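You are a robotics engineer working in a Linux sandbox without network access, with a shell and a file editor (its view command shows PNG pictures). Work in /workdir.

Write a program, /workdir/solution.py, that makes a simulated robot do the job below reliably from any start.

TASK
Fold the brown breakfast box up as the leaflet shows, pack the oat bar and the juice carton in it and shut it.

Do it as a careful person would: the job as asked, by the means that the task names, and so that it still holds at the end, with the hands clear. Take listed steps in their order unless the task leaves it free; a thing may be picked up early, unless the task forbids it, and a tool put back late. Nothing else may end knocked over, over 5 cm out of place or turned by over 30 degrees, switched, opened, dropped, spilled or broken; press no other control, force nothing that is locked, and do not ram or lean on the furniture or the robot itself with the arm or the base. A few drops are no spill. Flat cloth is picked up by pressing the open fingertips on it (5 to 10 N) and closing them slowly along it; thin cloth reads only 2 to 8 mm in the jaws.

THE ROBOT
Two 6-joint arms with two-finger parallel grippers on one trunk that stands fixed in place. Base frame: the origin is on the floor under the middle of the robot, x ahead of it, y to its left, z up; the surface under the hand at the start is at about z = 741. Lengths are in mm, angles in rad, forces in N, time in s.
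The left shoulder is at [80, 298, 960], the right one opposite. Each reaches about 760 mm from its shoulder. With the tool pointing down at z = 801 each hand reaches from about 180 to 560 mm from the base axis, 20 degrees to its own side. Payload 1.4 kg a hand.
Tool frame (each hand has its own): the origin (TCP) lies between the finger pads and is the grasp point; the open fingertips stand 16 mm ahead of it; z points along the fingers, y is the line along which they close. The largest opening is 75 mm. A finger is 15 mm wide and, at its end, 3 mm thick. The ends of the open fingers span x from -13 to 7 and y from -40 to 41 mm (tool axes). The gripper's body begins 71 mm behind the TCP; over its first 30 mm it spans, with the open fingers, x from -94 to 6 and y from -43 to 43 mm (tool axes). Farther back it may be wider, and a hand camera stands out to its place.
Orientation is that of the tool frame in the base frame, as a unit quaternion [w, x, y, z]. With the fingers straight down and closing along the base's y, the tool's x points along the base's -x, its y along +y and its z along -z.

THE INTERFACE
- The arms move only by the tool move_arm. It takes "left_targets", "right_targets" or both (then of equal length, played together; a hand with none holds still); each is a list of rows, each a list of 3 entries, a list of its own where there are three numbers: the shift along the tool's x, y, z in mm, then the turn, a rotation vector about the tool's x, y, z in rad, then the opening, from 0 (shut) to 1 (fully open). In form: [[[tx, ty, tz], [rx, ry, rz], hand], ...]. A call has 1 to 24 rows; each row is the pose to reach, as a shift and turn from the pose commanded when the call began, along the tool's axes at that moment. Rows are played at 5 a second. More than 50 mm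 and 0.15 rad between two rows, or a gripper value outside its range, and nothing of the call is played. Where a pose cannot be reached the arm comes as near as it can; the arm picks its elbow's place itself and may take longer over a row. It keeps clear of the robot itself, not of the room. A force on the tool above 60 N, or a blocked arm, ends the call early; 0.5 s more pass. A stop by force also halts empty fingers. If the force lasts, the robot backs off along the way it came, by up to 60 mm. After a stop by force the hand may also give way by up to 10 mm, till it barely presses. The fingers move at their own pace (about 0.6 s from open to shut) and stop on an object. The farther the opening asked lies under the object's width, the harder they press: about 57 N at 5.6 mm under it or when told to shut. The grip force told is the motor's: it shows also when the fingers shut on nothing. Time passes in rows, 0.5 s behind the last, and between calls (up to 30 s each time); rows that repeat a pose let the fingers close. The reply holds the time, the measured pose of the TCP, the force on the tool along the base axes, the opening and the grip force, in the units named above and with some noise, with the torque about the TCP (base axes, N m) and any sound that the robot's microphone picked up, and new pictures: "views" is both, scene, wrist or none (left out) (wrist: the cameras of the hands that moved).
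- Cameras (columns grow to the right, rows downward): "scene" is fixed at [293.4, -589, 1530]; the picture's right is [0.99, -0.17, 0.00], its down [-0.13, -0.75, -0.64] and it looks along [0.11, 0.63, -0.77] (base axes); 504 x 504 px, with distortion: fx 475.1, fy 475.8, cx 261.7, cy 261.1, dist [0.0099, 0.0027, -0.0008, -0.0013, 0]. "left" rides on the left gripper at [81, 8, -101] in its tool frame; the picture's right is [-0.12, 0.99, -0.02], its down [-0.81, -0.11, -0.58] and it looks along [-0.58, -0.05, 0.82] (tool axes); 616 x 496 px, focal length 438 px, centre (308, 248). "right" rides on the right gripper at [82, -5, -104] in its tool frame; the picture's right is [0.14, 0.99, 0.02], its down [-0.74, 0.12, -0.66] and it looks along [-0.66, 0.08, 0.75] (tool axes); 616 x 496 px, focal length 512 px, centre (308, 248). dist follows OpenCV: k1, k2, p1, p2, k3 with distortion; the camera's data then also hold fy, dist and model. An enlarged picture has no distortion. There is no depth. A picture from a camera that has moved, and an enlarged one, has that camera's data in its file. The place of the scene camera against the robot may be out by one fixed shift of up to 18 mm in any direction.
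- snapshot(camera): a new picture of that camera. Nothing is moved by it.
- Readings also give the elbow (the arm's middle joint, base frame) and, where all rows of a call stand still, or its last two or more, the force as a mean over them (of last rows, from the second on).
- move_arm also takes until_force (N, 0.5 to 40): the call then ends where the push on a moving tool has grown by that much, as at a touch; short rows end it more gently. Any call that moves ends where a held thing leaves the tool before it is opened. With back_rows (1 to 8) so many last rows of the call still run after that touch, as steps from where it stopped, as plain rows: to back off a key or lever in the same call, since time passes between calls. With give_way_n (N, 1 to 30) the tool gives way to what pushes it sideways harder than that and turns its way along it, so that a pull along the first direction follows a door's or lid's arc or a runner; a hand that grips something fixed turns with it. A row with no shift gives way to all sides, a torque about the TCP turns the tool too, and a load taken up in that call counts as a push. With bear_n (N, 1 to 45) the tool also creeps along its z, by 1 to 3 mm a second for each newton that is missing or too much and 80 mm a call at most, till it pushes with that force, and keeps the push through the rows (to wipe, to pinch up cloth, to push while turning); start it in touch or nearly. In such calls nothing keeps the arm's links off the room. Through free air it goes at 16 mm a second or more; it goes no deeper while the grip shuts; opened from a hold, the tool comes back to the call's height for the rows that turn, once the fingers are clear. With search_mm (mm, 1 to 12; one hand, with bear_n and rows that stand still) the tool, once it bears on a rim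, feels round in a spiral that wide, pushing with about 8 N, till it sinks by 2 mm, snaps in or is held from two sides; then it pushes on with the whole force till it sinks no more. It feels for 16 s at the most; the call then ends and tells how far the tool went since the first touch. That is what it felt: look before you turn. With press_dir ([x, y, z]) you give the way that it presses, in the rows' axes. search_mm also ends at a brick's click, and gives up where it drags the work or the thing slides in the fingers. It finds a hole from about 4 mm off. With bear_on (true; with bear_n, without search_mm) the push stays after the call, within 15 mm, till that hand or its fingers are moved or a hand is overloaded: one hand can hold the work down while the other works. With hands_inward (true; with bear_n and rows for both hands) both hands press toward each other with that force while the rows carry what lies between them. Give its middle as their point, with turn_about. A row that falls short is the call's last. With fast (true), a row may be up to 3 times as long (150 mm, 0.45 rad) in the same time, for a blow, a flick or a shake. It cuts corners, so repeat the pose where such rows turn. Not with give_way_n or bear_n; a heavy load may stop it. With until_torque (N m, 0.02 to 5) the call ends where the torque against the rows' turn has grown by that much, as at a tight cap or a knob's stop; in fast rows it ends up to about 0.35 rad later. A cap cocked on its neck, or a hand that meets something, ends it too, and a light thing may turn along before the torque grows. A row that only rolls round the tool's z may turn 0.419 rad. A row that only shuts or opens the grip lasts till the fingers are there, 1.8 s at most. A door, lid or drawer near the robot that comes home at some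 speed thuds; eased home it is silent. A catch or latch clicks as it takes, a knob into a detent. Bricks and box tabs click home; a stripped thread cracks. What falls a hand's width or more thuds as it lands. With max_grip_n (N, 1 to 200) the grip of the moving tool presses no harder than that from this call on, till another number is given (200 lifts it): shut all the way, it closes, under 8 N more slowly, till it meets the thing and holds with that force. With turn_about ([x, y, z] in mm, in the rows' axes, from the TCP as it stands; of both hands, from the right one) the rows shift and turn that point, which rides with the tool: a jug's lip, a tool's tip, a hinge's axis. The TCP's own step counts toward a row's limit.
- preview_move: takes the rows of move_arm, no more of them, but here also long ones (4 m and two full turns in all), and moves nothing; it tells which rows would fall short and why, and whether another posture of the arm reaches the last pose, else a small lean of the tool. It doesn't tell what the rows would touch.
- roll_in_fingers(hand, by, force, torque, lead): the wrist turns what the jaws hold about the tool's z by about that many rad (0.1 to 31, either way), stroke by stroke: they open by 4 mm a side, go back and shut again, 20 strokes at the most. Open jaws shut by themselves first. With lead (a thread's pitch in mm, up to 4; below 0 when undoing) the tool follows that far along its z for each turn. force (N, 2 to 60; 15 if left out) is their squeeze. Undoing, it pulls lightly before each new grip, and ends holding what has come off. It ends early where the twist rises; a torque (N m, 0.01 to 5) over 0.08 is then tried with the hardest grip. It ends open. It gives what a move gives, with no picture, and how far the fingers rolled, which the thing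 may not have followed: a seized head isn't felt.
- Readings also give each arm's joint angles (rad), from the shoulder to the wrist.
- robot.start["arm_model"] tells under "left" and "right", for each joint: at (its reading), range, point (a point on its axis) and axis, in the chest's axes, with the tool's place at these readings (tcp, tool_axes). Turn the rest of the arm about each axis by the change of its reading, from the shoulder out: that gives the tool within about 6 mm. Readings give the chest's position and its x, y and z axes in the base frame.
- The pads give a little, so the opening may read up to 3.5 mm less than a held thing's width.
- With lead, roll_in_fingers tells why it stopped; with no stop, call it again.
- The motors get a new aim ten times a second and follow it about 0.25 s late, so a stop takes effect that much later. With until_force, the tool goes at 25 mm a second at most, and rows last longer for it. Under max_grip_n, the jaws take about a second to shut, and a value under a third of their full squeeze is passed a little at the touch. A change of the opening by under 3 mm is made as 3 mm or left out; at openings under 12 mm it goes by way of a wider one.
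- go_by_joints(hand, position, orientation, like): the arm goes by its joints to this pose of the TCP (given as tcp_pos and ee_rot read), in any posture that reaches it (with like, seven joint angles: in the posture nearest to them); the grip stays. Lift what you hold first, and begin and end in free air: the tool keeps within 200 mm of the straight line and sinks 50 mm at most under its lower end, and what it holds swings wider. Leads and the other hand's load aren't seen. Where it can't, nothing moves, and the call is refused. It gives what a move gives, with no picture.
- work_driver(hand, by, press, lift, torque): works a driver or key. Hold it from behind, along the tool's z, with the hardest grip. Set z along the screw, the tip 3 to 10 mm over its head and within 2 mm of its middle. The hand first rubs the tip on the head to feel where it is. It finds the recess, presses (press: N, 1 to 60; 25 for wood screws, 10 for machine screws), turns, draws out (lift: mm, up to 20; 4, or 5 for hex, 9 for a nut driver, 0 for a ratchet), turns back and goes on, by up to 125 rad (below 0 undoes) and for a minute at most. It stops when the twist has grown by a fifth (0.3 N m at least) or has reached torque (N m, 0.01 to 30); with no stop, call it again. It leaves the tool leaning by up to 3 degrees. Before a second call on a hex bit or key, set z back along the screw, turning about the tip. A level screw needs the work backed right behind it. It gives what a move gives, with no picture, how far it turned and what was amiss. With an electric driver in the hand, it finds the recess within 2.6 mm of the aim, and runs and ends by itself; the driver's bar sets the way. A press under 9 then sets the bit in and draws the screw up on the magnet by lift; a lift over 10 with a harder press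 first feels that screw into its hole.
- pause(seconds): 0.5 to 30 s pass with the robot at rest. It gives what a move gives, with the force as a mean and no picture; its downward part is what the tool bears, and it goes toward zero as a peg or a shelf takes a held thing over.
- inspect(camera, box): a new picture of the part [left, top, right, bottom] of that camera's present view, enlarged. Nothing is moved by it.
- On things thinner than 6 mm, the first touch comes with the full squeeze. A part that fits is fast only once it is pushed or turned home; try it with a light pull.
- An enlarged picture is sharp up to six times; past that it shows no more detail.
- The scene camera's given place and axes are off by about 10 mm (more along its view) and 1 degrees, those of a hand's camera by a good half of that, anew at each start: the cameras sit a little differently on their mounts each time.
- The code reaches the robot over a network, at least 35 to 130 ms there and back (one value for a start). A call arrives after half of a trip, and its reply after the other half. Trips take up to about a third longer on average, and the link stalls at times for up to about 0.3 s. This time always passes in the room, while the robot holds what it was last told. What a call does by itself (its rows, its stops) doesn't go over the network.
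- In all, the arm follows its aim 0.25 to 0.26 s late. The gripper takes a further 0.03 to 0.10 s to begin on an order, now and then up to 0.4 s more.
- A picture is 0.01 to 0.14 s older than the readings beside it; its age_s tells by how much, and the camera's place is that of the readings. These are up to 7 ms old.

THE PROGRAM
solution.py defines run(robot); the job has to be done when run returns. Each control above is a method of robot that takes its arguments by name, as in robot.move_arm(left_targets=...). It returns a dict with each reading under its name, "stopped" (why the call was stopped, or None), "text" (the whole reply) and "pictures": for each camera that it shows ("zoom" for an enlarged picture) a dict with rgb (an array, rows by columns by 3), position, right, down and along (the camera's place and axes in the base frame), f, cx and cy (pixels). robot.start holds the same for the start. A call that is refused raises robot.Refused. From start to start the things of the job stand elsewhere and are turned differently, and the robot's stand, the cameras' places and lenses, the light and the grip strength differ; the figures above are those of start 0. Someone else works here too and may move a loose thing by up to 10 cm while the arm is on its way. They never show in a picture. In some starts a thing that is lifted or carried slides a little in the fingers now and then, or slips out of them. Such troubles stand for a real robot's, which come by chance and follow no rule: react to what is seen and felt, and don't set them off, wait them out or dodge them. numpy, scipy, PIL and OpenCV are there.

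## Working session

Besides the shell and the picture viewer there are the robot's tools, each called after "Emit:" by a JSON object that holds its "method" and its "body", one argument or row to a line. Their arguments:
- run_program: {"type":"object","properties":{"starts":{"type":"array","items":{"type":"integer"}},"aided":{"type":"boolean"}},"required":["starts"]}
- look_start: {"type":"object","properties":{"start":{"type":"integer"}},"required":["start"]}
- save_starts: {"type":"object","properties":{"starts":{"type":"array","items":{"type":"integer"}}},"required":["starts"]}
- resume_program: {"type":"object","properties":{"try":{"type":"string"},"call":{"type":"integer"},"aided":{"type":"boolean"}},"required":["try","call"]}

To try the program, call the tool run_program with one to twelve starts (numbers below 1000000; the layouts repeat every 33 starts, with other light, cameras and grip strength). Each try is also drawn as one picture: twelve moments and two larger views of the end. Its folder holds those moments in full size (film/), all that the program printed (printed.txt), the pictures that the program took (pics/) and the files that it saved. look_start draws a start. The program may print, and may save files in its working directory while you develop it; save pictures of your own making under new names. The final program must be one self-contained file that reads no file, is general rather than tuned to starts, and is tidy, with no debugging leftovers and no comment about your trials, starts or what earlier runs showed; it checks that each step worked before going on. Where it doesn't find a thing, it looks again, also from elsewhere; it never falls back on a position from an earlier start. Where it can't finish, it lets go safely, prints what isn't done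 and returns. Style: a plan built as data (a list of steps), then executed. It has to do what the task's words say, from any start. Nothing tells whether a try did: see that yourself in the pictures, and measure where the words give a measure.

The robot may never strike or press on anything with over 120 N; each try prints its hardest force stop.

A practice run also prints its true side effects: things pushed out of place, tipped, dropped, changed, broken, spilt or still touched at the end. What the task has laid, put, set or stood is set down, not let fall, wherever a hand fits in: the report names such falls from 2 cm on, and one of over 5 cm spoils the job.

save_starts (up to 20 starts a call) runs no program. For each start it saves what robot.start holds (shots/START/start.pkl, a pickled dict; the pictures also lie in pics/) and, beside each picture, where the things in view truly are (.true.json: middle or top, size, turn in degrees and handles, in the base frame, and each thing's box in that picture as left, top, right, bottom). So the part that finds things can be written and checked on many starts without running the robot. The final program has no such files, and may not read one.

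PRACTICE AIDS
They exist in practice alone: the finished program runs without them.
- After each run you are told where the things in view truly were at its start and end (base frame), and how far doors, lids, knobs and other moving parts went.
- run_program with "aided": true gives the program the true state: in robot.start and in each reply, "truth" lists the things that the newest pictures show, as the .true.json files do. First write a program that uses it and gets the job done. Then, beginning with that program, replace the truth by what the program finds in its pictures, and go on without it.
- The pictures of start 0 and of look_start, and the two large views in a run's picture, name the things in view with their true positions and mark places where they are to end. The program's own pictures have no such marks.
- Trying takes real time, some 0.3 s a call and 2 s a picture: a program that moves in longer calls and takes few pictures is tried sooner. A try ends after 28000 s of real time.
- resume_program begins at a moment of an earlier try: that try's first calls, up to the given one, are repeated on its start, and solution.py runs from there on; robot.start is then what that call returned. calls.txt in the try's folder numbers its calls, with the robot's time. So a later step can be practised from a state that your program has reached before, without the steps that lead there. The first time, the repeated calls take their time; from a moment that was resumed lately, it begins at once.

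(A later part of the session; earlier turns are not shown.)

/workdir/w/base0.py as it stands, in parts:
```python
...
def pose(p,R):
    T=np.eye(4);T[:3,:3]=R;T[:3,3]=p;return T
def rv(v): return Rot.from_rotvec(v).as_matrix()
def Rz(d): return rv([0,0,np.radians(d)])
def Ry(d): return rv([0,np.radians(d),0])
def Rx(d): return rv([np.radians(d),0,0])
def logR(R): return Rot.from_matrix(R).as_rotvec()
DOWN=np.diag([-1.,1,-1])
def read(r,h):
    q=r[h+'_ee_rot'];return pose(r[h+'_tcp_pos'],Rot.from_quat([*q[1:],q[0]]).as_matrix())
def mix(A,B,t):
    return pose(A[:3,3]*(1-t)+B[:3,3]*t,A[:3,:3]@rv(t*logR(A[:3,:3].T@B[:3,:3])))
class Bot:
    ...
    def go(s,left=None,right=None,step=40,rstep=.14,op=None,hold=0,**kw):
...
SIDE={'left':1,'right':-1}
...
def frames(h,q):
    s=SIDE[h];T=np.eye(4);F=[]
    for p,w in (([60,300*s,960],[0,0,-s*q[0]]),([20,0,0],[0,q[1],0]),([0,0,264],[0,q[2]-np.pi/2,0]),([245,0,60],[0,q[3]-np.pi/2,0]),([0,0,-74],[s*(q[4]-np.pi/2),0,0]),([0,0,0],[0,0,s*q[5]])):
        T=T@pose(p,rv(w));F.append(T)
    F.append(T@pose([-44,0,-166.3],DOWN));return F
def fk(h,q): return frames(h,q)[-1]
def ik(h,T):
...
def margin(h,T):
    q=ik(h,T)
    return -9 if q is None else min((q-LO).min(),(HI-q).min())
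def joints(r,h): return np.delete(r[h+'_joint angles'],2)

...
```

View /workdir/w/m.png

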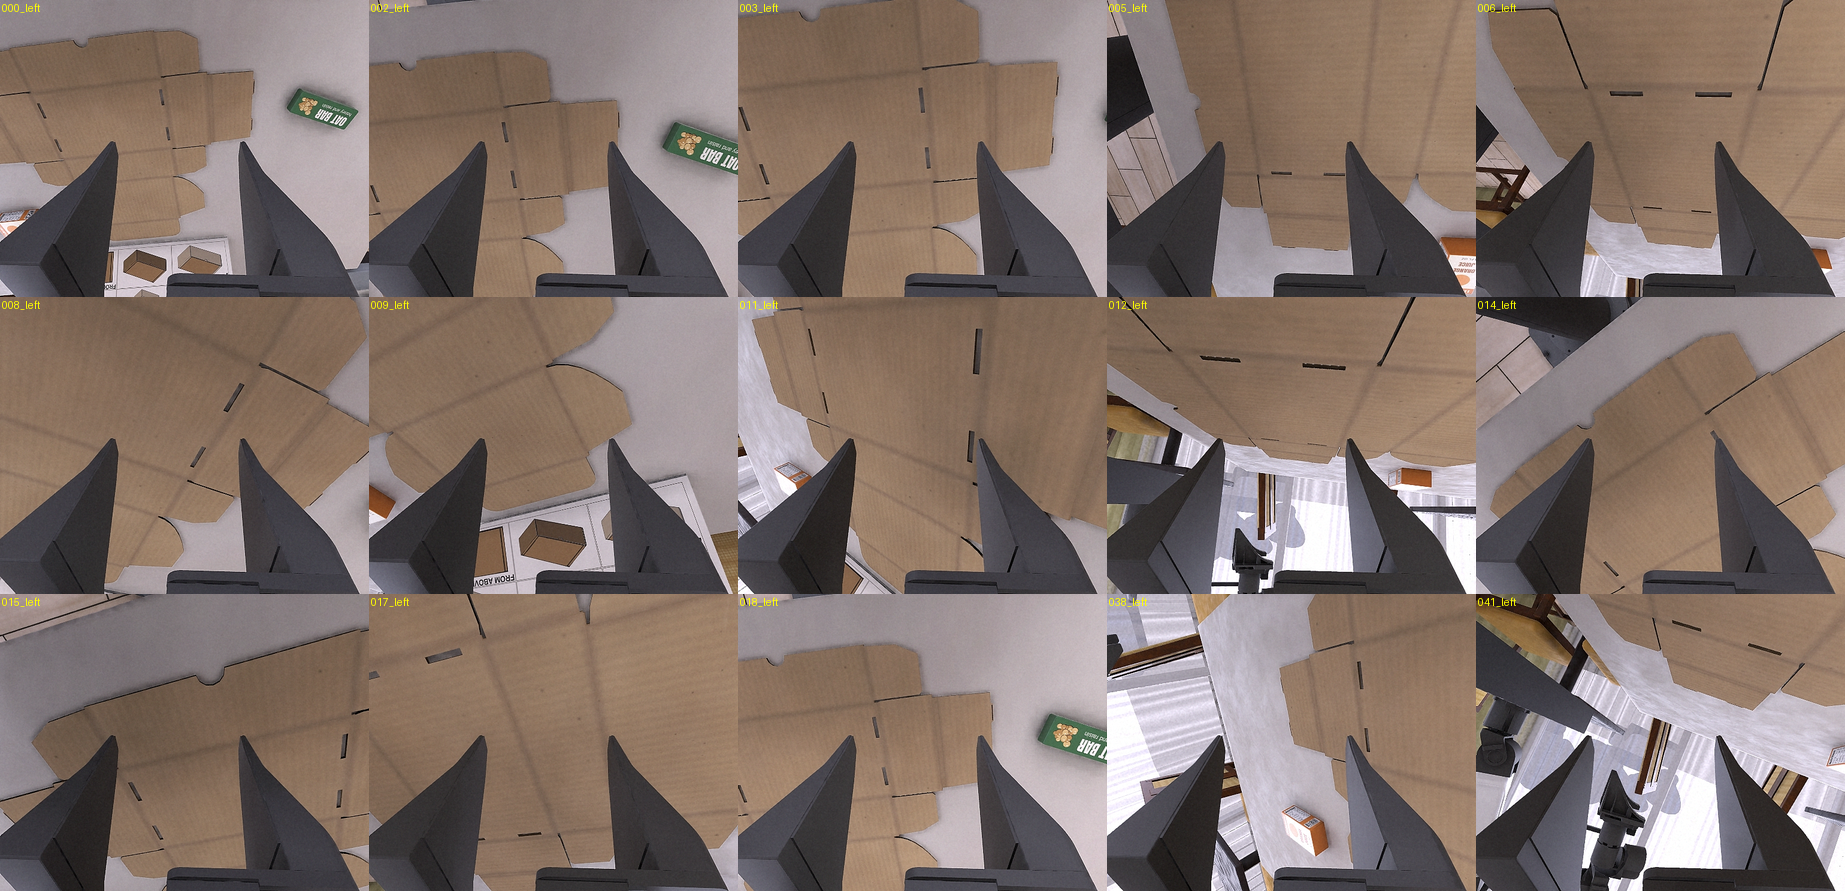

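```bash
cd /workdir; cat > w/vis0.py <<'E'
import cv2
from scipy.optimize import least_squares
from scipy.ndimage import map_coordinates
HALF=[(0,-124.3),(5.5,-125.8),(9.4,-130),(10.8,-135.3),(105,-135.3),(105,-133.2),(142,-130.6),(167,-117.5),(167,-73.8),(163,-70),(105,-70),(105,-66.8),(113,-67.8),(177.4,-67.8),(177.4,-63.6),(250.3,-60.6),(250.3,-48.6),(253.3,-46),(253.3,-24),(250.3,-21.7),(250.3,21.7),(253.3,24),(253.3,46),(250.3,48.6),(250.3,60.6),(177.4,63.6),(177.4,67.8),(113,67.8),(105,66.8),(105,70),(163,70),(167,73.8),(167,117.5),(142,130.6),(105,133.2),(105,135.8),(97,135.8),(97,138.6),(107,139.8),(116.5,144.2),(125,150.5),(137,163.3),(148.5,179),(156.8,194),(156.8,237.3),(97.5,259),(97.5,265.3),(92.3,265.3),(92.3,306),(90.8,314),(86,322),(78.5,326.7),(69.5,328.4)]
OUT=np.array(HALF+[(-x,y) for x,y in HALF[::-1]][:-1])
SLOTS=[np.array([(99.2,21),(103.8,21),(103.8,49),(99.2,49)])*(a,b) for a in(1,-1) for b in(1,-1)]
def field():
    m=np.zeros((2800,2800),'uint8')
    f=lambda P:np.round((P+(350,250))*4*16).astype('int32')
    cv2.fillPoly(m,[f(OUT)],1,shift=4);cv2.fillPoly(m,[f(s) for s in SLOTS],0,shift=4)
    return cv2.GaussianBlur((cv2.distanceTransform(1-m,2,0)-cv2.distanceTransform(m,2,0))/4,(0,0),1)
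SDF=field()
def cam(p): return pose(p['position'],Rot.from_matrix(np.array([p['right'],p['down'],p['along']]).T).as_matrix())
def edges(p):
    im=cv2.GaussianBlur(p['rgb'].astype('f'),(0,0),.8)
    b=(im[...,0]-im[...,2]);thr=np.median(b[b>25])*.5
    card=(b>thr)&(im[...,0]>im[...,1])
    dark=cv2.morphologyEx(((im.max(-1)<100)&~card).astype('uint8'),cv2.MORPH_OPEN,np.ones((9,9)))
    dark=cv2.dilate(dark,np.ones((21,21)))
    c=card.astype('int8');pts=[]
    for ax in(0,1):
        v,u=np.nonzero(np.diff(c,axis=ax));ok=dark[v,u]==0;pts.append(np.c_[u+.5*ax,v+.5*(1-ax)][ok])
    return np.vstack(pts)
def fitcam(p,B):
    e=edges(p);C=np.linalg.inv(B)@cam(p);d=np.c_[(e+.5-(p['cx'],p['cy']))/p['f'],np.ones(len(e))]
    def res(x):
        T=C@pose(x[3:],rv(x[:3]/200));D=d@T[:3,:3].T;t=(3-T[2,3])/np.minimum(D[:,2],-.05);P=T[:2,3]+D[:,:2]*t[:,None]
        return map_coordinates(SDF,((P+(350,250))*4).T[::-1],order=1,mode='nearest')/t*p['f']
    x=np.zeros(6)
    for sc,w in((20,3),(8,1),(3,.1),(1,.01)):
        def f(x):
            r=res(x);return np.r_[r/np.sqrt(1+(r/sc)**2),w*x[3:],w*.2*x[:3]]
        x=least_squares(f,x,diff_step=None,method='trf',x_scale=1,jac=lambda x:np.array([(f(x+.05*k)-f(x-.05*k))/.1 for k in np.eye(6)]).T,max_nfev=30).x
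    r=res(x);return B@C@pose(x[3:],rv(x[:3]/200)),np.mean(abs(r)<1.5),len(r)
E
cat > w/t1.py <<'E'
exec(open('/workdir/w/base0.py').read());exec(open('/workdir/w/vis0.py').read())
s,log,Z=pickle.load(open('/workdir/runs/004_start6/log.pkl','rb'))
B=pose([404.9,51.2,732.5],Rz(-86.3));D=[]
for h in SIDE:
  for r in [s]+[r for c,r in log[:-6]]:
    if h in r.get('pictures',{}):
        p=r['pictures'][h];T,q,n=fitcam(p,B);E=T@np.linalg.inv(cam(p));M=read(r,h)
        print(h,round(q,2),n,'cam',T[:3,3]-p['position'],'tcp',(E@M)[:3,3]-M[:3,3],'rot',np.degrees(logR(E[:3,:3])),'tool',np.degrees(M[:3,:3].T@logR(E[:3,:3])),joints(r,h))
        D.append((h,M,cam(p),T,q,n))
pickle.dump(D,open('/workdir/w/cal6.pkl','wb'))
E
python3 w/t1.py
```

```text
left 0.69 2585 cam [2.6 2.7 5.8] tcp [-0.9  8.1  2.4] rot [ 3.3  2.  -0.4] tool [-3.3  2.   0.4] [0.5 0.1 1.6 1.4 1.6 0.4]
left 0.93 1602 cam [6.8 2.2 9.9] tcp [1.9 6.3 7.3] rot [ 2.4  2.3 -1. ] tool [-2.6  2.3  0.4] [0.3 0.5 1.6 1.3 1.5 0.2]
left 0.92 1998 cam [6.9 2.7 9.7] tcp [2.5 8.2 7.2] rot [ 3.   2.1 -0.8] tool [-3.   2.1  0.1] [0.4 0.7 1.3 1.3 1.5 0.4]
left 0.45 2299 cam [7.8 8.6 7.9] tcp [ 4.4 15.7  3. ] rot [3.9 1.9 0. ] tool [ 1.8  4.  -0.2] [ 0.7  0.8  1.1  1.3  1.6 -0.8]
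left 0.58 3126 cam [4.8 7.9 5. ] tcp [ 0.1 12.3 -0.7] rot [ 3.5  3.4 -0.2] tool [ 3.2  3.5 -1. ] [ 0.4  0.5  1.9  0.7  1.3 -1.2]
left 0.93 1819 cam [4.5 2.2 3. ] tcp [1.1 7.3 1.9] rot [ 3.2  2.  -0.4] tool [-3.8  0.2  0.4] [0.5 0.6 1.7 0.8 1.6 1. ]
left 0.5 2089 cam [-6.5  4.2  7.2] tcp [-10.9   9.8  -0. ] rot [3.1 3.2 0.6] tool [-1.9  4.  -0.2] [ 0.3  1.   0.7  1.2  1.6 -0. ]
left 0.69 1281 cam [ 2.4 -0.2  7.6] tcp [-3.1  2.8 -0.5] rot [ 2.6  3.7 -0.4] tool [-2.5  3.1 -2.1] [0.1 0.7 1.7 0.7 0.9 0.1]
left 0.5 2853 cam [ 1.1  9.8 -1.3] tcp [-0.1 10.6 -6.4] rot [2.6 4.1 0.1] tool [ 2.8  2.6 -2.9] [ 0.2  0.5  1.9  0.5  0.8 -1.3]
left 0.68 2745 cam [10.1  3.  11.3] tcp [ 6.4 10.3  7.8] rot [ 3.7  1.6 -0.7] tool [-2.5  3.3  0.1] [0.7 0.6 1.6 1.2 1.5 0.1]
left 0.44 3241 cam [7.6 8.1 5.6] tcp [ 5.7 15.2  2.3] rot [ 4.3  0.9 -0.4] tool [-4.   1.7  0.4] [0.9 0.7 1.6 0.8 1.6 0.7]
left 0.9 726 cam [6.9 3.6 7.2] tcp [2.1 9.7 3.7] rot [ 3.4  2.5 -0.3] tool [3.  2.9 0.3] [ 0.5  1.   1.   1.1  1.6 -1.2]
left 0.84 1830 cam [ 7.2 -2.   9.5] tcp [1.6 3.2 6.8] rot [ 3.   2.6 -1.3] tool [-3.1  2.6  0.5] [0.3 0.5 1.5 1.4 1.5 0.2]
right 0.11 2612 cam [ 4.7 -9.4 10. ] tcp [ 0.1 -3.8  6.9] rot [1.4 2.4 2.3] tool [-1.4  2.3 -2.3] [-0.5  0.4  1.5  1.2  1.6 -0.5]
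right 0.77 1575 cam [ 5.7 -6.1  0.9] tcp [ 2.2 -4.8 -0.5] rot [-0.3  1.5  2.2] tool [ 0.8  1.5 -2.1] [0.4 0.5 1.5 1.4 1.5 0.4]
right 0.91 1638 cam [ 6.6 -6.9  0.7] tcp [ 3.1 -6.5 -0.8] rot [-0.7  1.5  2. ] tool [ 1.1  1.5 -1.8] [0.5 0.8 1.2 1.4 1.5 0.5]
right 0.73 2196 cam [ 8.1 -0.6 -2.4] tcp [ 3.3 -3.  -4.9] rot [-1.5  0.9  2. ] tool [-1.4  1.6 -1.6] [ 0.5  0.5  1.8  0.7  1.3 -1.1]
right 0.81 1809 cam [ 3.  -8.2 -0.5] tcp [ 0.7 -7.  -2.5] rot [-0.9  1.9  2.1] tool [ 1.7  1.3 -2.1] [0.5 0.7 1.6 0.9 1.6 1.1]
right 0.31 3522 cam [  2.1 -13.3  -2.3] tcp [ -1.5 -14.4  -6.6] rot [-1.5  2.1  0.8] tool [ 0.6  2.4 -0.9] [0.4 1.2 0.4 1.3 1.6 0. ]
right 0.53 2062 cam [ 3.2 -3.4 -2.6] tcp [-0.6 -1.8 -4.8] rot [-0.9  0.8  2.2] tool [ 0.9  2.  -1.2] [0.2 0.7 1.7 0.6 0.9 0.2]
right 0.32 4410 cam [ 7.1 -1.4 -3. ] tcp [ 4.3 -1.9 -5.1] rot [-0.9  0.4  1.2] tool [-1.1  1.  -0.6] [ 0.3  0.6  1.9  0.5  0.8 -1.2]
right 0.57 2773 cam [12.7 -5.5  2. ] tcp [ 7.3 -7.1 -0.3] rot [-1.4  2.   1.9] tool [ 0.6  2.5 -1.7] [0.7 0.7 1.4 1.2 1.5 0.2]
right 0.65 2292 cam [ 8.4 -9.8 -1.1] tcp [  4.7 -11.2  -4. ] rot [-2.3  1.5  2.1] tool [ 2.   1.9 -2.1] [0.9 0.8 1.4 0.9 1.6 0.7]
right 0.91 1504 cam [ 9.3  0.2 -1.8] tcp [ 4.9 -2.8 -3.1] rot [-1.2  0.9  2. ] tool [-1.2  1.  -2. ] [ 0.6  1.2  0.7  1.2  1.6 -1.1]
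right 0.92 1459 cam [ 5.4 -4.2  0.7] tcp [ 1.6 -3.4 -0.8] rot [-0.6  1.6  2.3] tool [ 1.1  1.6 -2.1] [0.4 0.6 1.5 1.4 1.5 0.4]
```

```bash
cd /workdir; cat > w/t2.py <<'E'
exec(open('/workdir/w/base0.py').read());exec(open('/workdir/w/vis0.py').read())
s,log,Z=pickle.load(open('/workdir/runs/004_start6/log.pkl','rb'))
B=pose([404.9,51.2,732.5],Rz(-86.3));D=pickle.load(open('/workdir/w/cal6.pkl','rb'))
def samples(P,step,closed=True):
    pts=[];tan=[]
    for a,b in zip(P,np.roll(P,-1,0)) if closed else [P]:
        a=np.array(a,float);b=np.array(b,float);L=np.linalg.norm(b-a)
        if L<4:continue
        n=max(1,int(L/step))
        for t in (np.arange(n)+.5)/n: pts.append(a+(b-a)*t);tan.append((b-a)/L)
    return np.array(pts),np.array(tan)
E=[samples(OUT,3)]
for s_ in SLOTS:
    if cv2.contourArea(s_.astype('f'),True)>0:s_=s_[::-1]
    E.append(samples(s_,2))
EP=np.vstack([e[0] for e in E]);ET=np.vstack([e[1] for e in E])
CR=[((-90,y),(90,y)) for y in(-66.5,66.5,135.8,265.3)]+[((s*x,a),(s*x,b)) for s in(1,-1) for x,a,b in((108.3,-15,15),(105,75,128),(105,-128,-75),(96.8,145,255))]
C=[samples(c,6,False) for c in CR];CP=np.vstack([e[0] for e in C]);CT=np.vstack([e[1] for e in C])
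def proj(p,T,P):
    Q=(P-T[:3,3])@T[:3,:3];z=np.maximum(Q[:,2:],1);return Q[:,:2]/z*p['f']+(p['cx']-.5,p['cy']-.5)
def refine(p,T):
    im=cv2.GaussianBlur(p['rgb'].astype('f'),(0,0),.6);b=im[...,0]-im[...,2];g=cv2.GaussianBlur(im[...,0],(0,0),2.5)
    dark=cv2.dilate(cv2.morphologyEx(((im.max(-1)<100)&(b<15)).astype('uint8'),cv2.MORPH_OPEN,np.ones((13,13))),np.ones((25,25)))
    T=np.linalg.inv(B)@T;P=np.c_[np.vstack([EP,CP]),np.full(len(EP)+len(CP),3.)];Tn=np.c_[np.vstack([ET,CT]),np.zeros(len(P))];isE=np.arange(len(P))<len(EP)
    for rad in(12,6,3,3):
        uv=proj(p,T,P);t=proj(p,T,P+Tn)-uv;t/=np.linalg.norm(t,axis=1)[:,None]+1e-9;n=np.c_[-t[:,1],t[:,0]]
        o=np.arange(-rad-2,rad+2.01,.5);S=uv[:,None]+n[:,None]*o[None,:,None]
        ok=(S.min(1)>1).all(1)&(S.max(1)<(614,494)).all(1)
        ok&=map_coordinates(dark,[S[...,1],S[...,0]],order=0).max(1)==0
        pr=sum(map_coordinates(b,[S[...,1]+k*t[:,1:],S[...,0]+k*t[:,:1]],order=1) for k in(-1,0,1))/3
        pg=map_coordinates(g,[S[...,1],S[...,0]],order=3)
        sc=np.where(isE[:,None],pr[:,:-4]-pr[:,4:],-pg[:,2:-2]);k=sc.argmax(1);ok&=(k>0)&(k<sc.shape[1]-1);k=k.clip(1,sc.shape[1]-2);i=np.arange(len(k))
        ok&=~isE|(sc[i,k]>12)
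        d=o[2:-2][k]+.25*(sc[i,k-1]-sc[i,k+1])/(sc[i,k-1]-2*sc[i,k]+sc[i,k+1]-1e-6);tgt=uv+n*d[:,None];w=np.where(isE,1,.4)
        f=lambda x:(((proj(p,T@pose(x[3:],rv(x[:3]/200)),P)-tgt)*n).sum(1)*w)[ok]
        r=least_squares(f,np.zeros(6),loss='cauchy',f_scale=rad/6);T=T@pose(r.x[3:],rv(r.x[:3]/200))
    return B@T,np.median(abs(r.fun)),ok.sum(),np.linalg.cholesky(r.jac.T@r.jac).T
i=0;O=[]
for h in SIDE:
  for c,r in [(None,s)]+log[:-6]:
    if h in r.get('pictures',{}):
        p=r['pictures'][h];T,q,n,W=refine(p,D[i][3]);i+=1;E=T@np.linalg.inv(cam(p));M=read(r,h)
        print(h,round(q,2),n,'cam',T[:3,3]-p['position'],'tcp',(E@M)[:3,3]-M[:3,3],'rot',np.degrees(logR(E[:3,:3])),np.sqrt(np.diag(np.linalg.inv(W.T@W))))
        if q<.35 and n>60:O.append((h,M,cam(p),T,W,(ik(h,M)-ik(h,c[h])) if c else np.zeros(6)))
pickle.dump(O,open('/workdir/w/cal6b.pkl','wb'))
E
python3 w/t2.py
cat > w/t3.py <<'E'
exec(open('/workdir/w/base0.py').read())
from scipy.optimize import least_squares
O=pickle.load(open('/workdir/w/cal6b.pkl','rb'))
def grav(h,q):
    F=frames(h,q);ms=[(1,F[1]@[0,0,132,1],1.5),(2,F[2]@[122,0,50,1],1),(3,F[3]@[0,0,-50,1],.5),(4,F[4]@[0,0,-35,1],.4),(5,F[5]@[0,0,-75,1],.7)]
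    ax=[F[0][:3,2],F[1][:3,1],F[2][:3,1],F[3][:3,1],SIDE[h]*F[4][:3,0],SIDE[h]*F[5][:3,2]]
    return np.array([sum(np.cross(p[:3]-F[j][:3,3],[0,0,-9.81e-3*m])@ax[j] for k,p,m in ms if k>=j) for j in range(6)])
for h in SIDE:
  D=[o for o in O if o[0]==h]
  for name,sg in (('off+cam',[30]*6+[.01]*6+[10]*6+[.01]*12),('+base',[30]*6+[30]*6+[10]*6+[.01]*12),('+grav',[30]*6+[.01]*6+[10]*6+[10]*6+[.01]*6),('all',[30]*12+[10]*12+[5]*6)):
    def pred(x,o):
        q=ik(h,o[1]);c=np.array([60,300*SIDE[h],900]);R=rv(x[6:9]/1e3)
        return pose(c-R@c+x[9:12],R)@fk(h,q+(x[:6]+x[18:24]*grav(h,q)+x[24:30]*np.sign(o[5]))/1e3)@np.linalg.inv(o[1])@o[2]@pose(x[15:18],rv(x[12:15]/1e3))
    def err(x,o):
        E=np.linalg.inv(o[3])@pred(x,o);return np.r_[logR(E[:3,:3])*200,E[:3,3]]
    r=least_squares(lambda x:np.r_[np.concatenate([o[4]@err(x,o)/4 for o in D]),x/sg],np.zeros(30),loss='soft_l1')
    print(h,name,r.cost,*r.x.reshape(5,6));print('  ',np.sqrt(np.mean([err(r.x,o)**2 for o in D],0)))
E
python3 w/t3.py
```

```text
left 0.17 795 cam [2.6 2.4 6.7] tcp [-1.   8.   3.2] rot [ 3.4  2.  -0.3] [0.2 0.3 0.1 0.6 0.5 0.3]
left 0.18 461 cam [ 6.9  0.6 10.7] tcp [1.9 5.5 8. ] rot [ 2.7  2.3 -0.9] [0.5 0.4 0.1 0.6 0.9 0.4]
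left 0.19 488 cam [6.3 1.9 9.5] tcp [2.1 7.8 7.1] rot [ 3.2  2.  -0.7] [0.4 0.2 0.1 0.4 0.7 0.1]
left 0.17 365 cam [8.6 7.5 8.8] tcp [ 5.  15.1  3.6] rot [ 4.2  1.9 -0.1] [0.3 0.5 0.1 0.8 0.6 0.3]
left 0.25 480 cam [4.3 7.9 5. ] tcp [-0.2 12.4 -0.8] rot [ 3.5  3.3 -0.2] [0.1 0.2 0.2 0.2 0.2 0.2]
left 0.18 401 cam [4.5 2.1 3.2] tcp [1.1 7.4 2.2] rot [ 3.2  2.  -0.4] [0.3 0.3 0.2 0.4 0.4 0.2]
left 0.2 309 cam [-6.5  4.5  7.3] tcp [-10.9  10.1   0. ] rot [3.1 3.2 0.6] [0.5 0.4 0.2 0.6 0.8 0.4]
left 0.17 449 cam [2.6 0.5 7.3] tcp [-2.9  3.4 -0.7] rot [ 2.5  3.6 -0.4] [0.1 0.2 0.1 0.3 0.2 0.3]
left 0.16 505 cam [ 1.   9.8 -1.1] tcp [-0.2 10.7 -6.3] rot [2.6 4.  0. ] [0.1 0.1 0.1 0.2 0.1 0.2]
left 0.14 345 cam [ 9.1  4.1 11. ] tcp [ 5.9 11.   7.8] rot [ 3.5  1.3 -0.7] [0.5 0.2 0.1 0.4 0.7 0.2]
left 0.19 411 cam [7.2 7.6 5.4] tcp [ 5.6 14.9  2.3] rot [ 4.4  0.8 -0.3] [0.2 0.2 0.1 0.4 0.2 0.1]
left 0.19 241 cam [6.7 4.1 7.6] tcp [ 2.  10.3  3.9] rot [ 3.4  2.4 -0.3] [0.4 0.2 0.2 0.3 0.5 0.2]
left 0.15 444 cam [ 6.9 -0.8  9.6] tcp [1.3 4.  6.9] rot [ 2.8  2.5 -1.2] [0.4 0.3 0.2 0.5 0.8 0.3]
right 0.13 73 cam [ 2.   4.1 -9.7] tcp [  0.1   9.  -10.8] rot [1.6 0.9 1.5] [ 3.1  2.6  2.7  8.6  7.3 11.3]
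right 0.17 383 cam [ 5.3 -5.6  1. ] tcp [ 1.9 -4.5 -0.4] rot [-0.4  1.4  2.1] [0.3 0.6 0.2 1.  0.6 0.4]
right 0.21 425 cam [ 6.3 -7.2  0.5] tcp [ 2.9 -6.6 -1. ] rot [-0.6  1.4  2. ] [0.3 0.4 0.2 0.6 0.5 0.2]
right 0.19 436 cam [ 7.9 -1.3 -2.4] tcp [ 3.2 -3.6 -4.8] rot [-1.4  0.8  2. ] [0.1 0.2 0.2 0.3 0.2 0.2]
right 0.18 315 cam [ 2.8 -8.2 -1. ] tcp [ 0.7 -7.  -2.9] rot [-0.9  1.7  2.1] [0.4 0.4 0.3 0.5 0.6 0.2]
right 0.18 258 cam [  2.2 -13.4  -1.5] tcp [ -1.6 -14.5  -6. ] rot [-1.5  2.2  0.7] [0.5 0.3 0.2 0.4 0.8 0.5]
right 0.13 467 cam [ 3.4 -3.6 -3.1] tcp [-0.4 -1.9 -5.2] rot [-0.8  0.8  2.1] [0.1 0.2 0.1 0.2 0.2 0.3]
right 0.14 601 cam [ 6.5 -2.3 -3.4] tcp [ 4.1 -2.8 -5.2] rot [-0.8  0.4  1. ] [0.1 0.1 0.1 0.2 0.1 0.2]
right 0.16 294 cam [10.5 -7.   0.2] tcp [ 6.2 -7.8 -1.5] rot [-1.   1.4  1.9] [0.7 0.3 0.2 0.4 1.  0.3]
right 0.22 338 cam [  8.1 -10.2  -1.2] tcp [  4.6 -11.4  -4. ] rot [-2.2  1.4  2.2] [0.2 0.4 0.1 0.6 0.3 0.2]
right 0.2 283 cam [ 9.4  0.2 -2.2] tcp [ 4.9 -2.8 -3.4] rot [-1.2  1.   2.1] [0.2 0.3 0.2 0.3 0.3 0.3]
right 0.16 361 cam [ 5.  -5.2  0.2] tcp [ 1.4 -3.9 -1.3] rot [-0.4  1.5  2.3] [0.3 0.7 0.3 1.1 0.6 0.4]
left off+cam 279.7816410548259 [ -2.2  54.4 -69.6  82.3  47.2  -4.5] [-0. -0.  0.  0. -0. -0.] [-0.8 -7.2 -4.6 -1.2  3.3 -5.8] [ 0. -0.  0.  0. -0.  0.] [ 0.  0. -0.  0. -0.  0.]
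   [1.7 0.7 0.9 4.1 3.1 2.1]
left +base 119.0342934747736 [ 4.4 21.2  2.5 67.1 39.7  4.1] [ -4.3 -23.2  -4.4  16.7  -2.3  -8.5] [-3.5 -7.7 -5.5 -0.3  2.9 -8.8] [-0.  0.  0.  0. -0.  0.] [ 0.  0. -0.  0.  0.  0.]
   [1.5 1.  0.8 1.3 2.5 1.5]
left +grav 200.5870555290377 [ -0.9  56.9 -49.9  84.2  51.3  -5.8] [-0. -0.  0.  0. -0.  0.] [11.9 -8.4 -5.6  0.2  2.1 -3.8] [  0.   -1.2  -4.5  32.1 -31.1  -0. ] [ 0.  0. -0.  0. -0.  0.]
   [2.2 1.  1.3 3.4 3.5 1.6]
left all 55.84473053641144 [ 1.4  7.4 -5.1 72.3 35.4 -2. ] [ -6.3 -17.2  -1.4  15.1  -2.8  -3.7] [-3.8 -2.3 -1.1 -0.6 -0.9 -4.7] [-0.   1.3 -0.2 13.6  9.  -0. ] [ 3.   1.3 -0.5  2.3  2.4  2.3]
   [0.3 0.6 0.5 0.7 1.5 1.6]
right off+cam 175.59700471051173 [ -5.   39.8 -44.2  44.    7.5 -39.9] [-0. -0. -0.  0.  0.  0.] [-2.7  3.7 -0.2 -2.3  0.9 -0.7] [ 0. -0. -0.  0.  0.  0.] [ 0.  0. -0.  0.  0.  0.]
   [1.8 1.4 1.6 5.2 2.4 3. ]
right +base 115.47334040220294 [  0.7  19.1   3.5  29.9   0.2 -31.8] [ -2.8 -18.9   0.7   9.7   2.7  -4.5] [-2.  -0.5 -3.2 -1.7  0.9 -2.7] [-0.  0.  0.  0.  0.  0.] [ 0.  0. -0.  0.  0.  0.]
   [1.5 1.7 1.6 3.3 3.  2.4]
right +grav 143.7529317178299 [-10.9  36.9 -12.2  53.5  -1.9 -46.6] [-0. -0. -0.  0.  0.  0.] [ 4.8 -2.7 -6.7 -1.5 -2.5  3.3] [-0.  -1.  -7.  34.1  4.9 -0. ] [ 0.  0. -0.  0.  0.  0.]
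   [1.4 1.3 1.7 4.7 1.6 3.3]
right all 59.827075710168096 [ -1.8  -0.7   5.7  51.9 -10.2 -37.1] [  1.4 -21.6  -1.8   8.1   0.5  -7.8] [ 8.  -3.3 -7.1 -1.5 -1.   1.3] [ 0.   1.4 -4.3 19.9 -0.1  0. ] [2.7 2.3 0.1 2.7 3.1 1.9]
   [0.7 0.9 1.3 2.9 2.  2.3]
```

```bash
cd /workdir; cat w/base0.py > solution.py; cat >> solution.py <<'E'
def run(robot):
    b=Bot(robot);Z=[];rng=np.random.default_rng(1)
    home=dict(left=pose([280,420,930],Rz(20)@DOWN),right=pose([280,-420,930],Rz(-20)@DOWN))
    b.go(**home)
    for h,s in (('left',1),('right',-1)):
        n=0
        while n<55:
            T=pose([rng.uniform(220,560),s*rng.uniform(-120,330),rng.uniform(790,920)],Rz(s*rng.uniform(-130,70))@Ry(rng.uniform(-45,35))@Rx(rng.uniform(-45,45))@DOWN)
            if min(margin(h,mix(b.cmd[h],T,t)) for t in np.linspace(0,1,20))<.08:continue
            c=(T@[81,0,-102,1])[:3];d=T[:3,:3]@[-.6,0,.8];P=c+d*(733-c[2])/d[2]
            if d[2]>-.45 or not(300<P[0]<600 and -120<P[1]<220):continue
            b.go(**{h:T},views='wrist',hold=1);n+=1
        b.go(**home)
    n=len(b.log)
    print(robot.preview_move(right_targets=[[[0,0,30],[0,0,0],1],[[0,0,-400],[0,0,0],1]]))
    for z in (780,760,750,745,740,735,730,720,710,720,730,740,750,760,780):
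        b.go(right=pose([380,-300,z],DOWN),op=0,hold=2)
    pickle.dump((robot.start,b.log,n),open('log.pkl','wb'))
E
```

```text
(no output)
```

Emit:
{"method": "run_program", "body": {
  "starts": [6],
  "aided": true
}}

```text
start 6: the program ran to its end; ended at 347 s after 129 calls; force stops 0; side effects: none; picture: runs/005_start6/film.png
truly, at the start (base frame, mm): brown breakfast box middle [405.0, 51.0, 734.0], turned -86.0 degrees; oat bar middle [398.0, 422.0, 742.0], turned -111.0 degrees; brown breakfast box inside top [409.0, 51.0, 735.0], turned -86.0 degrees; juice carton middle [639.0, -189.0, 748.0], turned -176.0 degrees; brown breakfast box left front ear middle [297.0, 179.0, 734.0], turned to -0.0 degrees (shut 90.0, open 0.0); brown breakfast box left outer wall middle [396.0, 194.0, 734.0], turned to 0.0 degrees (shut 90.0, open 0.0); brown breakfast box left wall top middle [393.0, 231.0, 734.0], turned to 0.0 degrees (shut 90.0, open 0.0); brown breakfast box left inner wall middle [391.0, 269.0, 734.0], turned to 0.0 degrees (shut 90.0, open 0.0); brown breakfast box front wall middle [304.0, 45.0, 734.0], turned to 0.0 degrees (shut 90.0, open 0.0); brown breakfast box left back ear middle [496.0, 192.0, 734.0], turned to 0.0 degrees (shut 90.0, open 0.0); brown breakfast box back wall middle [506.0, 57.0, 734.0], turned to -0.0 degrees (shut 90.0, open 0.0); brown breakfast box right inner wall middle [418.0, -167.0, 734.0], turned to 0.0 degrees (shut 90.0, open 0.0); brown breakfast box right front ear middle [314.0, -90.0, 734.0], turned to -0.0 degrees (shut 90.0, open 0.0); brown breakfast box right outer wall middle [414.0, -92.0, 734.0], turned to 0.0 degrees (shut 90.0, open 0.0); brown breakfast box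 right wall top middle [416.0, -130.0, 734.0], turned to 0.0 degrees (shut 90.0, open 0.0); brown breakfast box left lid wing middle [598.0, 186.0, 734.0], turned to 0.0 degrees (shut 90.0, open 0.0)
truly, at the end (base frame, mm): brown breakfast box middle [405.0, 51.0, 734.0], turned -86.0 degrees; oat bar middle [398.0, 422.0, 742.0], turned -111.0 degrees; brown breakfast box inside top [409.0, 51.0, 735.0], turned -86.0 degrees; juice carton middle [639.0, -189.0, 748.0], turned -176.0 degrees; brown breakfast box right inner wall middle [418.0, -167.0, 734.0], turned to 0.0 degrees (shut 90.0, open 0.0); brown breakfast box right wall top middle [416.0, -130.0, 734.0], turned to 0.0 degrees (shut 90.0, open 0.0); brown breakfast box right outer wall middle [414.0, -92.0, 734.0], turned to 0.0 degrees (shut 90.0, open 0.0); brown breakfast box right front ear middle [314.0, -90.0, 734.0], turned to -0.0 degrees (shut 90.0, open 0.0); brown breakfast box left inner wall middle [391.0, 269.0, 734.0], turned to 0.0 degrees (shut 90.0, open 0.0); brown breakfast box right back ear middle [513.0, -77.0, 734.0], turned to 0.0 degrees (shut 90.0, open 0.0); brown breakfast box left wall top middle [393.0, 231.0, 734.0], turned to 0.0 degrees (shut 90.0, open 0.0); brown breakfast box left front ear middle [297.0, 179.0, 734.0], turned to -0.0 degrees (shut 90.0, open 0.0); brown breakfast box left outer wall middle [396.0, 194.0, 734.0], turned to 0.0 degrees (shut 90.0, open 0.0); brown breakfast box right lid wing middle [614.0, -59.0, 734.0], turned to 0.0 degrees (shut 90.0, open 0.0); brown breakfast box front wall middle [304.0, 45.0, 734.0], turned to 0.0 degrees (shut 90.0, open 0.0); brown breakfast box left back ear middle [496.0, 192.0, 734.0], turned to 0.0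 degrees (shut 90.0, open 0.0)
truly, parts that move: brown breakfast box left front ear turns from 90 (shut) to 0 (open) degrees: -0 at the start, -0 to -0 on the way, -0 at the end; brown breakfast box left outer wall turns from 90 (shut) to 0 (open) degrees: 0 at the start, 0 to 0 on the way, 0 at the end; brown breakfast box left wall top turns from 90 (shut) to 0 (open) degrees: 0 at the start, 0 to 0 on the way, 0 at the end; brown breakfast box left inner wall turns from 90 (shut) to 0 (open) degrees: 0 at the start, 0 to 0 on the way, 0 at the end; brown breakfast box front wall turns from 90 (shut) to 0 (open) degrees: 0 at the start, 0 to 0 on the way, 0 at the end; brown breakfast box left back ear turns from 90 (shut) to 0 (open) degrees: 0 at the start, 0 to 0 on the way, 0 at the end; brown breakfast box back wall turns from 90 (shut) to 0 (open) degrees: -0 at the start, -0 to -0 on the way, -0 at the end; brown breakfast box right inner wall turns from 90 (shut) to 0 (open) degrees: 0 at the start, 0 to 0 on the way, 0 at the end
w': 0.0, 'shut_open': [90.0, 0.0]}], 'pictures': {}}
right cmd [ 380. -300.  780.] err [-23.5  -5.6  -3.2] [ 3.1  0.8 -7.3] F [-2.1, -0.7, 1.2] [0.09, 0.1, 0.04] 0.0 [-0.059, 0.545, 0.0, 2.004, 0.607, 1.517, 0.068]
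right cmd [ 380. -300.  760.] err [-18.2  -5.8   0. ] [ 3.1  0.  -7.3] F [-2.7, -0.4, 0.7] [0.11, 0.1, 0.07] 0.0 [-0.059, 0.595, 0.0, 2.005, 0.543, 1.517, 0.068]
right cmd [ 380. -300.  750.] err [-17.2  -5.8  -0.2] [ 3.1  0.1 -7.5] F [-1.9, -0.4, 2.0] [0.11, 0.08, 0.06] 0.0 [-0.059, 0.625, 0.0, 2.005, 0.511, 1.517, 0.07]
right cmd [ 380. -300.  745.] err [-16.1  -5.2   2.1] [ 3.1 -0.1 -7.3] F [-1.3, -1.4, 5.4] [0.05, 0.09, 0.04] 0.0 [-0.058, 0.634, 0.0, 2.005, 0.501, 1.517, 0.072]
right cmd [ 380. -300.  740.] err [-16.1  -5.1   6.7] [ 3.1 -0.1 -7.3] F [-3.7, -0.3, 7.9] [0.1, 0.07, 0.07] 0.0 [-0.058, 0.634, 0.0, 2.005, 0.499, 1.517, 0.073]
right cmd [ 380. -300.  735.] err [-16.2  -5.   11.3] [ 2.9 -0.1 -7.5] F [-4.2, -1.6, 12.3] [0.06, -0.1, 0.04] 0.0 [-0.054, 0.635, 0.0, 2.005, 0.499, 1.52, 0.075]
right cmd [ 380. -300.  730.] err [-16.2  -5.2  15.8] [ 2.9  0.  -7.6] F [-5.2, -1.0, 16.6] [0.04, -0.14, 0.03] 0.0 [-0.056, 0.637, 0.0, 2.005, 0.497, 1.52, 0.075]
right cmd [ 380. -300.  720.] err [-16.   -5.1  25.1] [ 2.9  0.6 -7.5] F [-4.5, -2.2, 23.7] [0.01, -0.13, 0.05] 0.0 [-0.054, 0.648, 0.0, 1.991, 0.511, 1.522, 0.075]
right cmd [ 380. -300.  710.] err [-15.8  -5.   34.3] [ 2.8  1.3 -7.6] F [-4.0, -2.3, 29.5] [0.03, -0.14, 0.06] 0.0 [-0.054, 0.66, 0.0, 1.976, 0.527, 1.522, 0.077]
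right cmd [ 380. -300.  720.] err [-15.8  -5.2  24.9] [ 2.8  1.3 -7.6] F [-2.4, -1.7, 24.4] [0.01, -0.14, 0.08] 0.0 [-0.054, 0.658, 0.0, 1.976, 0.529, 1.522, 0.077]
right cmd [ 380. -300.  730.] err [-15.7  -5.2  15.9] [ 2.8  1.3 -7.6] F [0.6, -1.1, 18.6] [-0.01, -0.13, 0.06] 0.0 [-0.056, 0.654, 0.0, 1.976, 0.531, 1.522, 0.077]
right cmd [ 380. -300.  740.] err [-15.7  -5.1   6.8] [ 2.8  1.3 -7.6] F [2.1, -1.2, 10.7] [0.0, 0.03, 0.04] 0.0 [-0.054, 0.653, 0.0, 1.976, 0.532, 1.522, 0.077]
right cmd [ 380. -300.  750.] err [-16.   -5.1  -2.4] [ 2.8  1.  -7.6] F [4.1, -2.1, 4.7] [0.06, 0.09, 0.03] 0.0 [-0.054, 0.648, 0.0, 1.979, 0.532, 1.522, 0.077]
right cmd [ 380. -300.  760.] err [-15.7  -5.1 -11.4] [ 2.8  0.9 -7.6] F [4.5, -0.9, -1.3] [0.06, 0.06, 0.03] 0.0 [-0.054, 0.644, 0.0, 1.981, 0.532, 1.522, 0.077]
right cmd [ 380. -300.  780.] err [-12.1  -5.5 -14.1] [ 2.9 -0.6 -7.5] F [2.6, -0.5, -2.9] [0.02, -0.13, 0.0] 0.0 [-0.056, 0.586, 0.0, 1.983, 0.562, 1.522, 0.077]
```

```bash
cd /workdir; grep -o "^{'stopped.*'truth" runs/005_start6/printed.txt | cut -c1-900; python3 - <<'E'
exec(open('/workdir/w/base0.py').read())
s,log,Z=pickle.load(open('/workdir/runs/005_start6/log.pkl','rb'))
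for i,(c,r) in enumerate(log):
    t=[l for l in r['text'].split('\n') if not l.startswith(('left_','right_','chest','time_s')) and 'joints allow' not in l]
    if t:print(i,t,r['left_tcp_pos'],r['right_tcp_pos'],r['left_joint angles'],r['right_joint angles'])
E
```

```text
{'stopped': None, 'text': 'right hand would fall short: row 2 (row 2: joint 4 at its end (1 is at the shoulder); short by 285.0 mm and 0.0 rad; no clear posture reaches the last pose from here)', 'right hand would fall short': 'row 2 (row 2: joint 4 at its end (1 is at the shoulder); short by 285.0 mm and 0.0 rad; no clear posture reaches the last pose from here)', 'truth
35 ["left hand out of reach, approached as far as the arm can: row 18 (row 18: the arm would meet the robot's body; short by 9.0 mm and 0.122 rad)"] [237.4, 227.0, 817.5] [278.1, -421.8, 928.9] [0.983, 0.131, 0.0, 2.618, 0.396, 2.272, 0.003] [-0.473, 0.129, 0.0, 1.899, 1.145, 1.588, -0.141]
59 ["right hand out of reach, approached as far as the arm can: row 21 (row 21: the arm would meet the robot's body; short by 10.0 mm and 0.14 rad)"] [277.6, 428.1, 911.5] [236.6, -161.6, 879.9] [-0.56, 0.175, 0.0, 1.92, 1.096, 1.503, -0.096] [1.194, 0.201, 0.0, 2.267, 0.867, 2.229, -0.346]
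```

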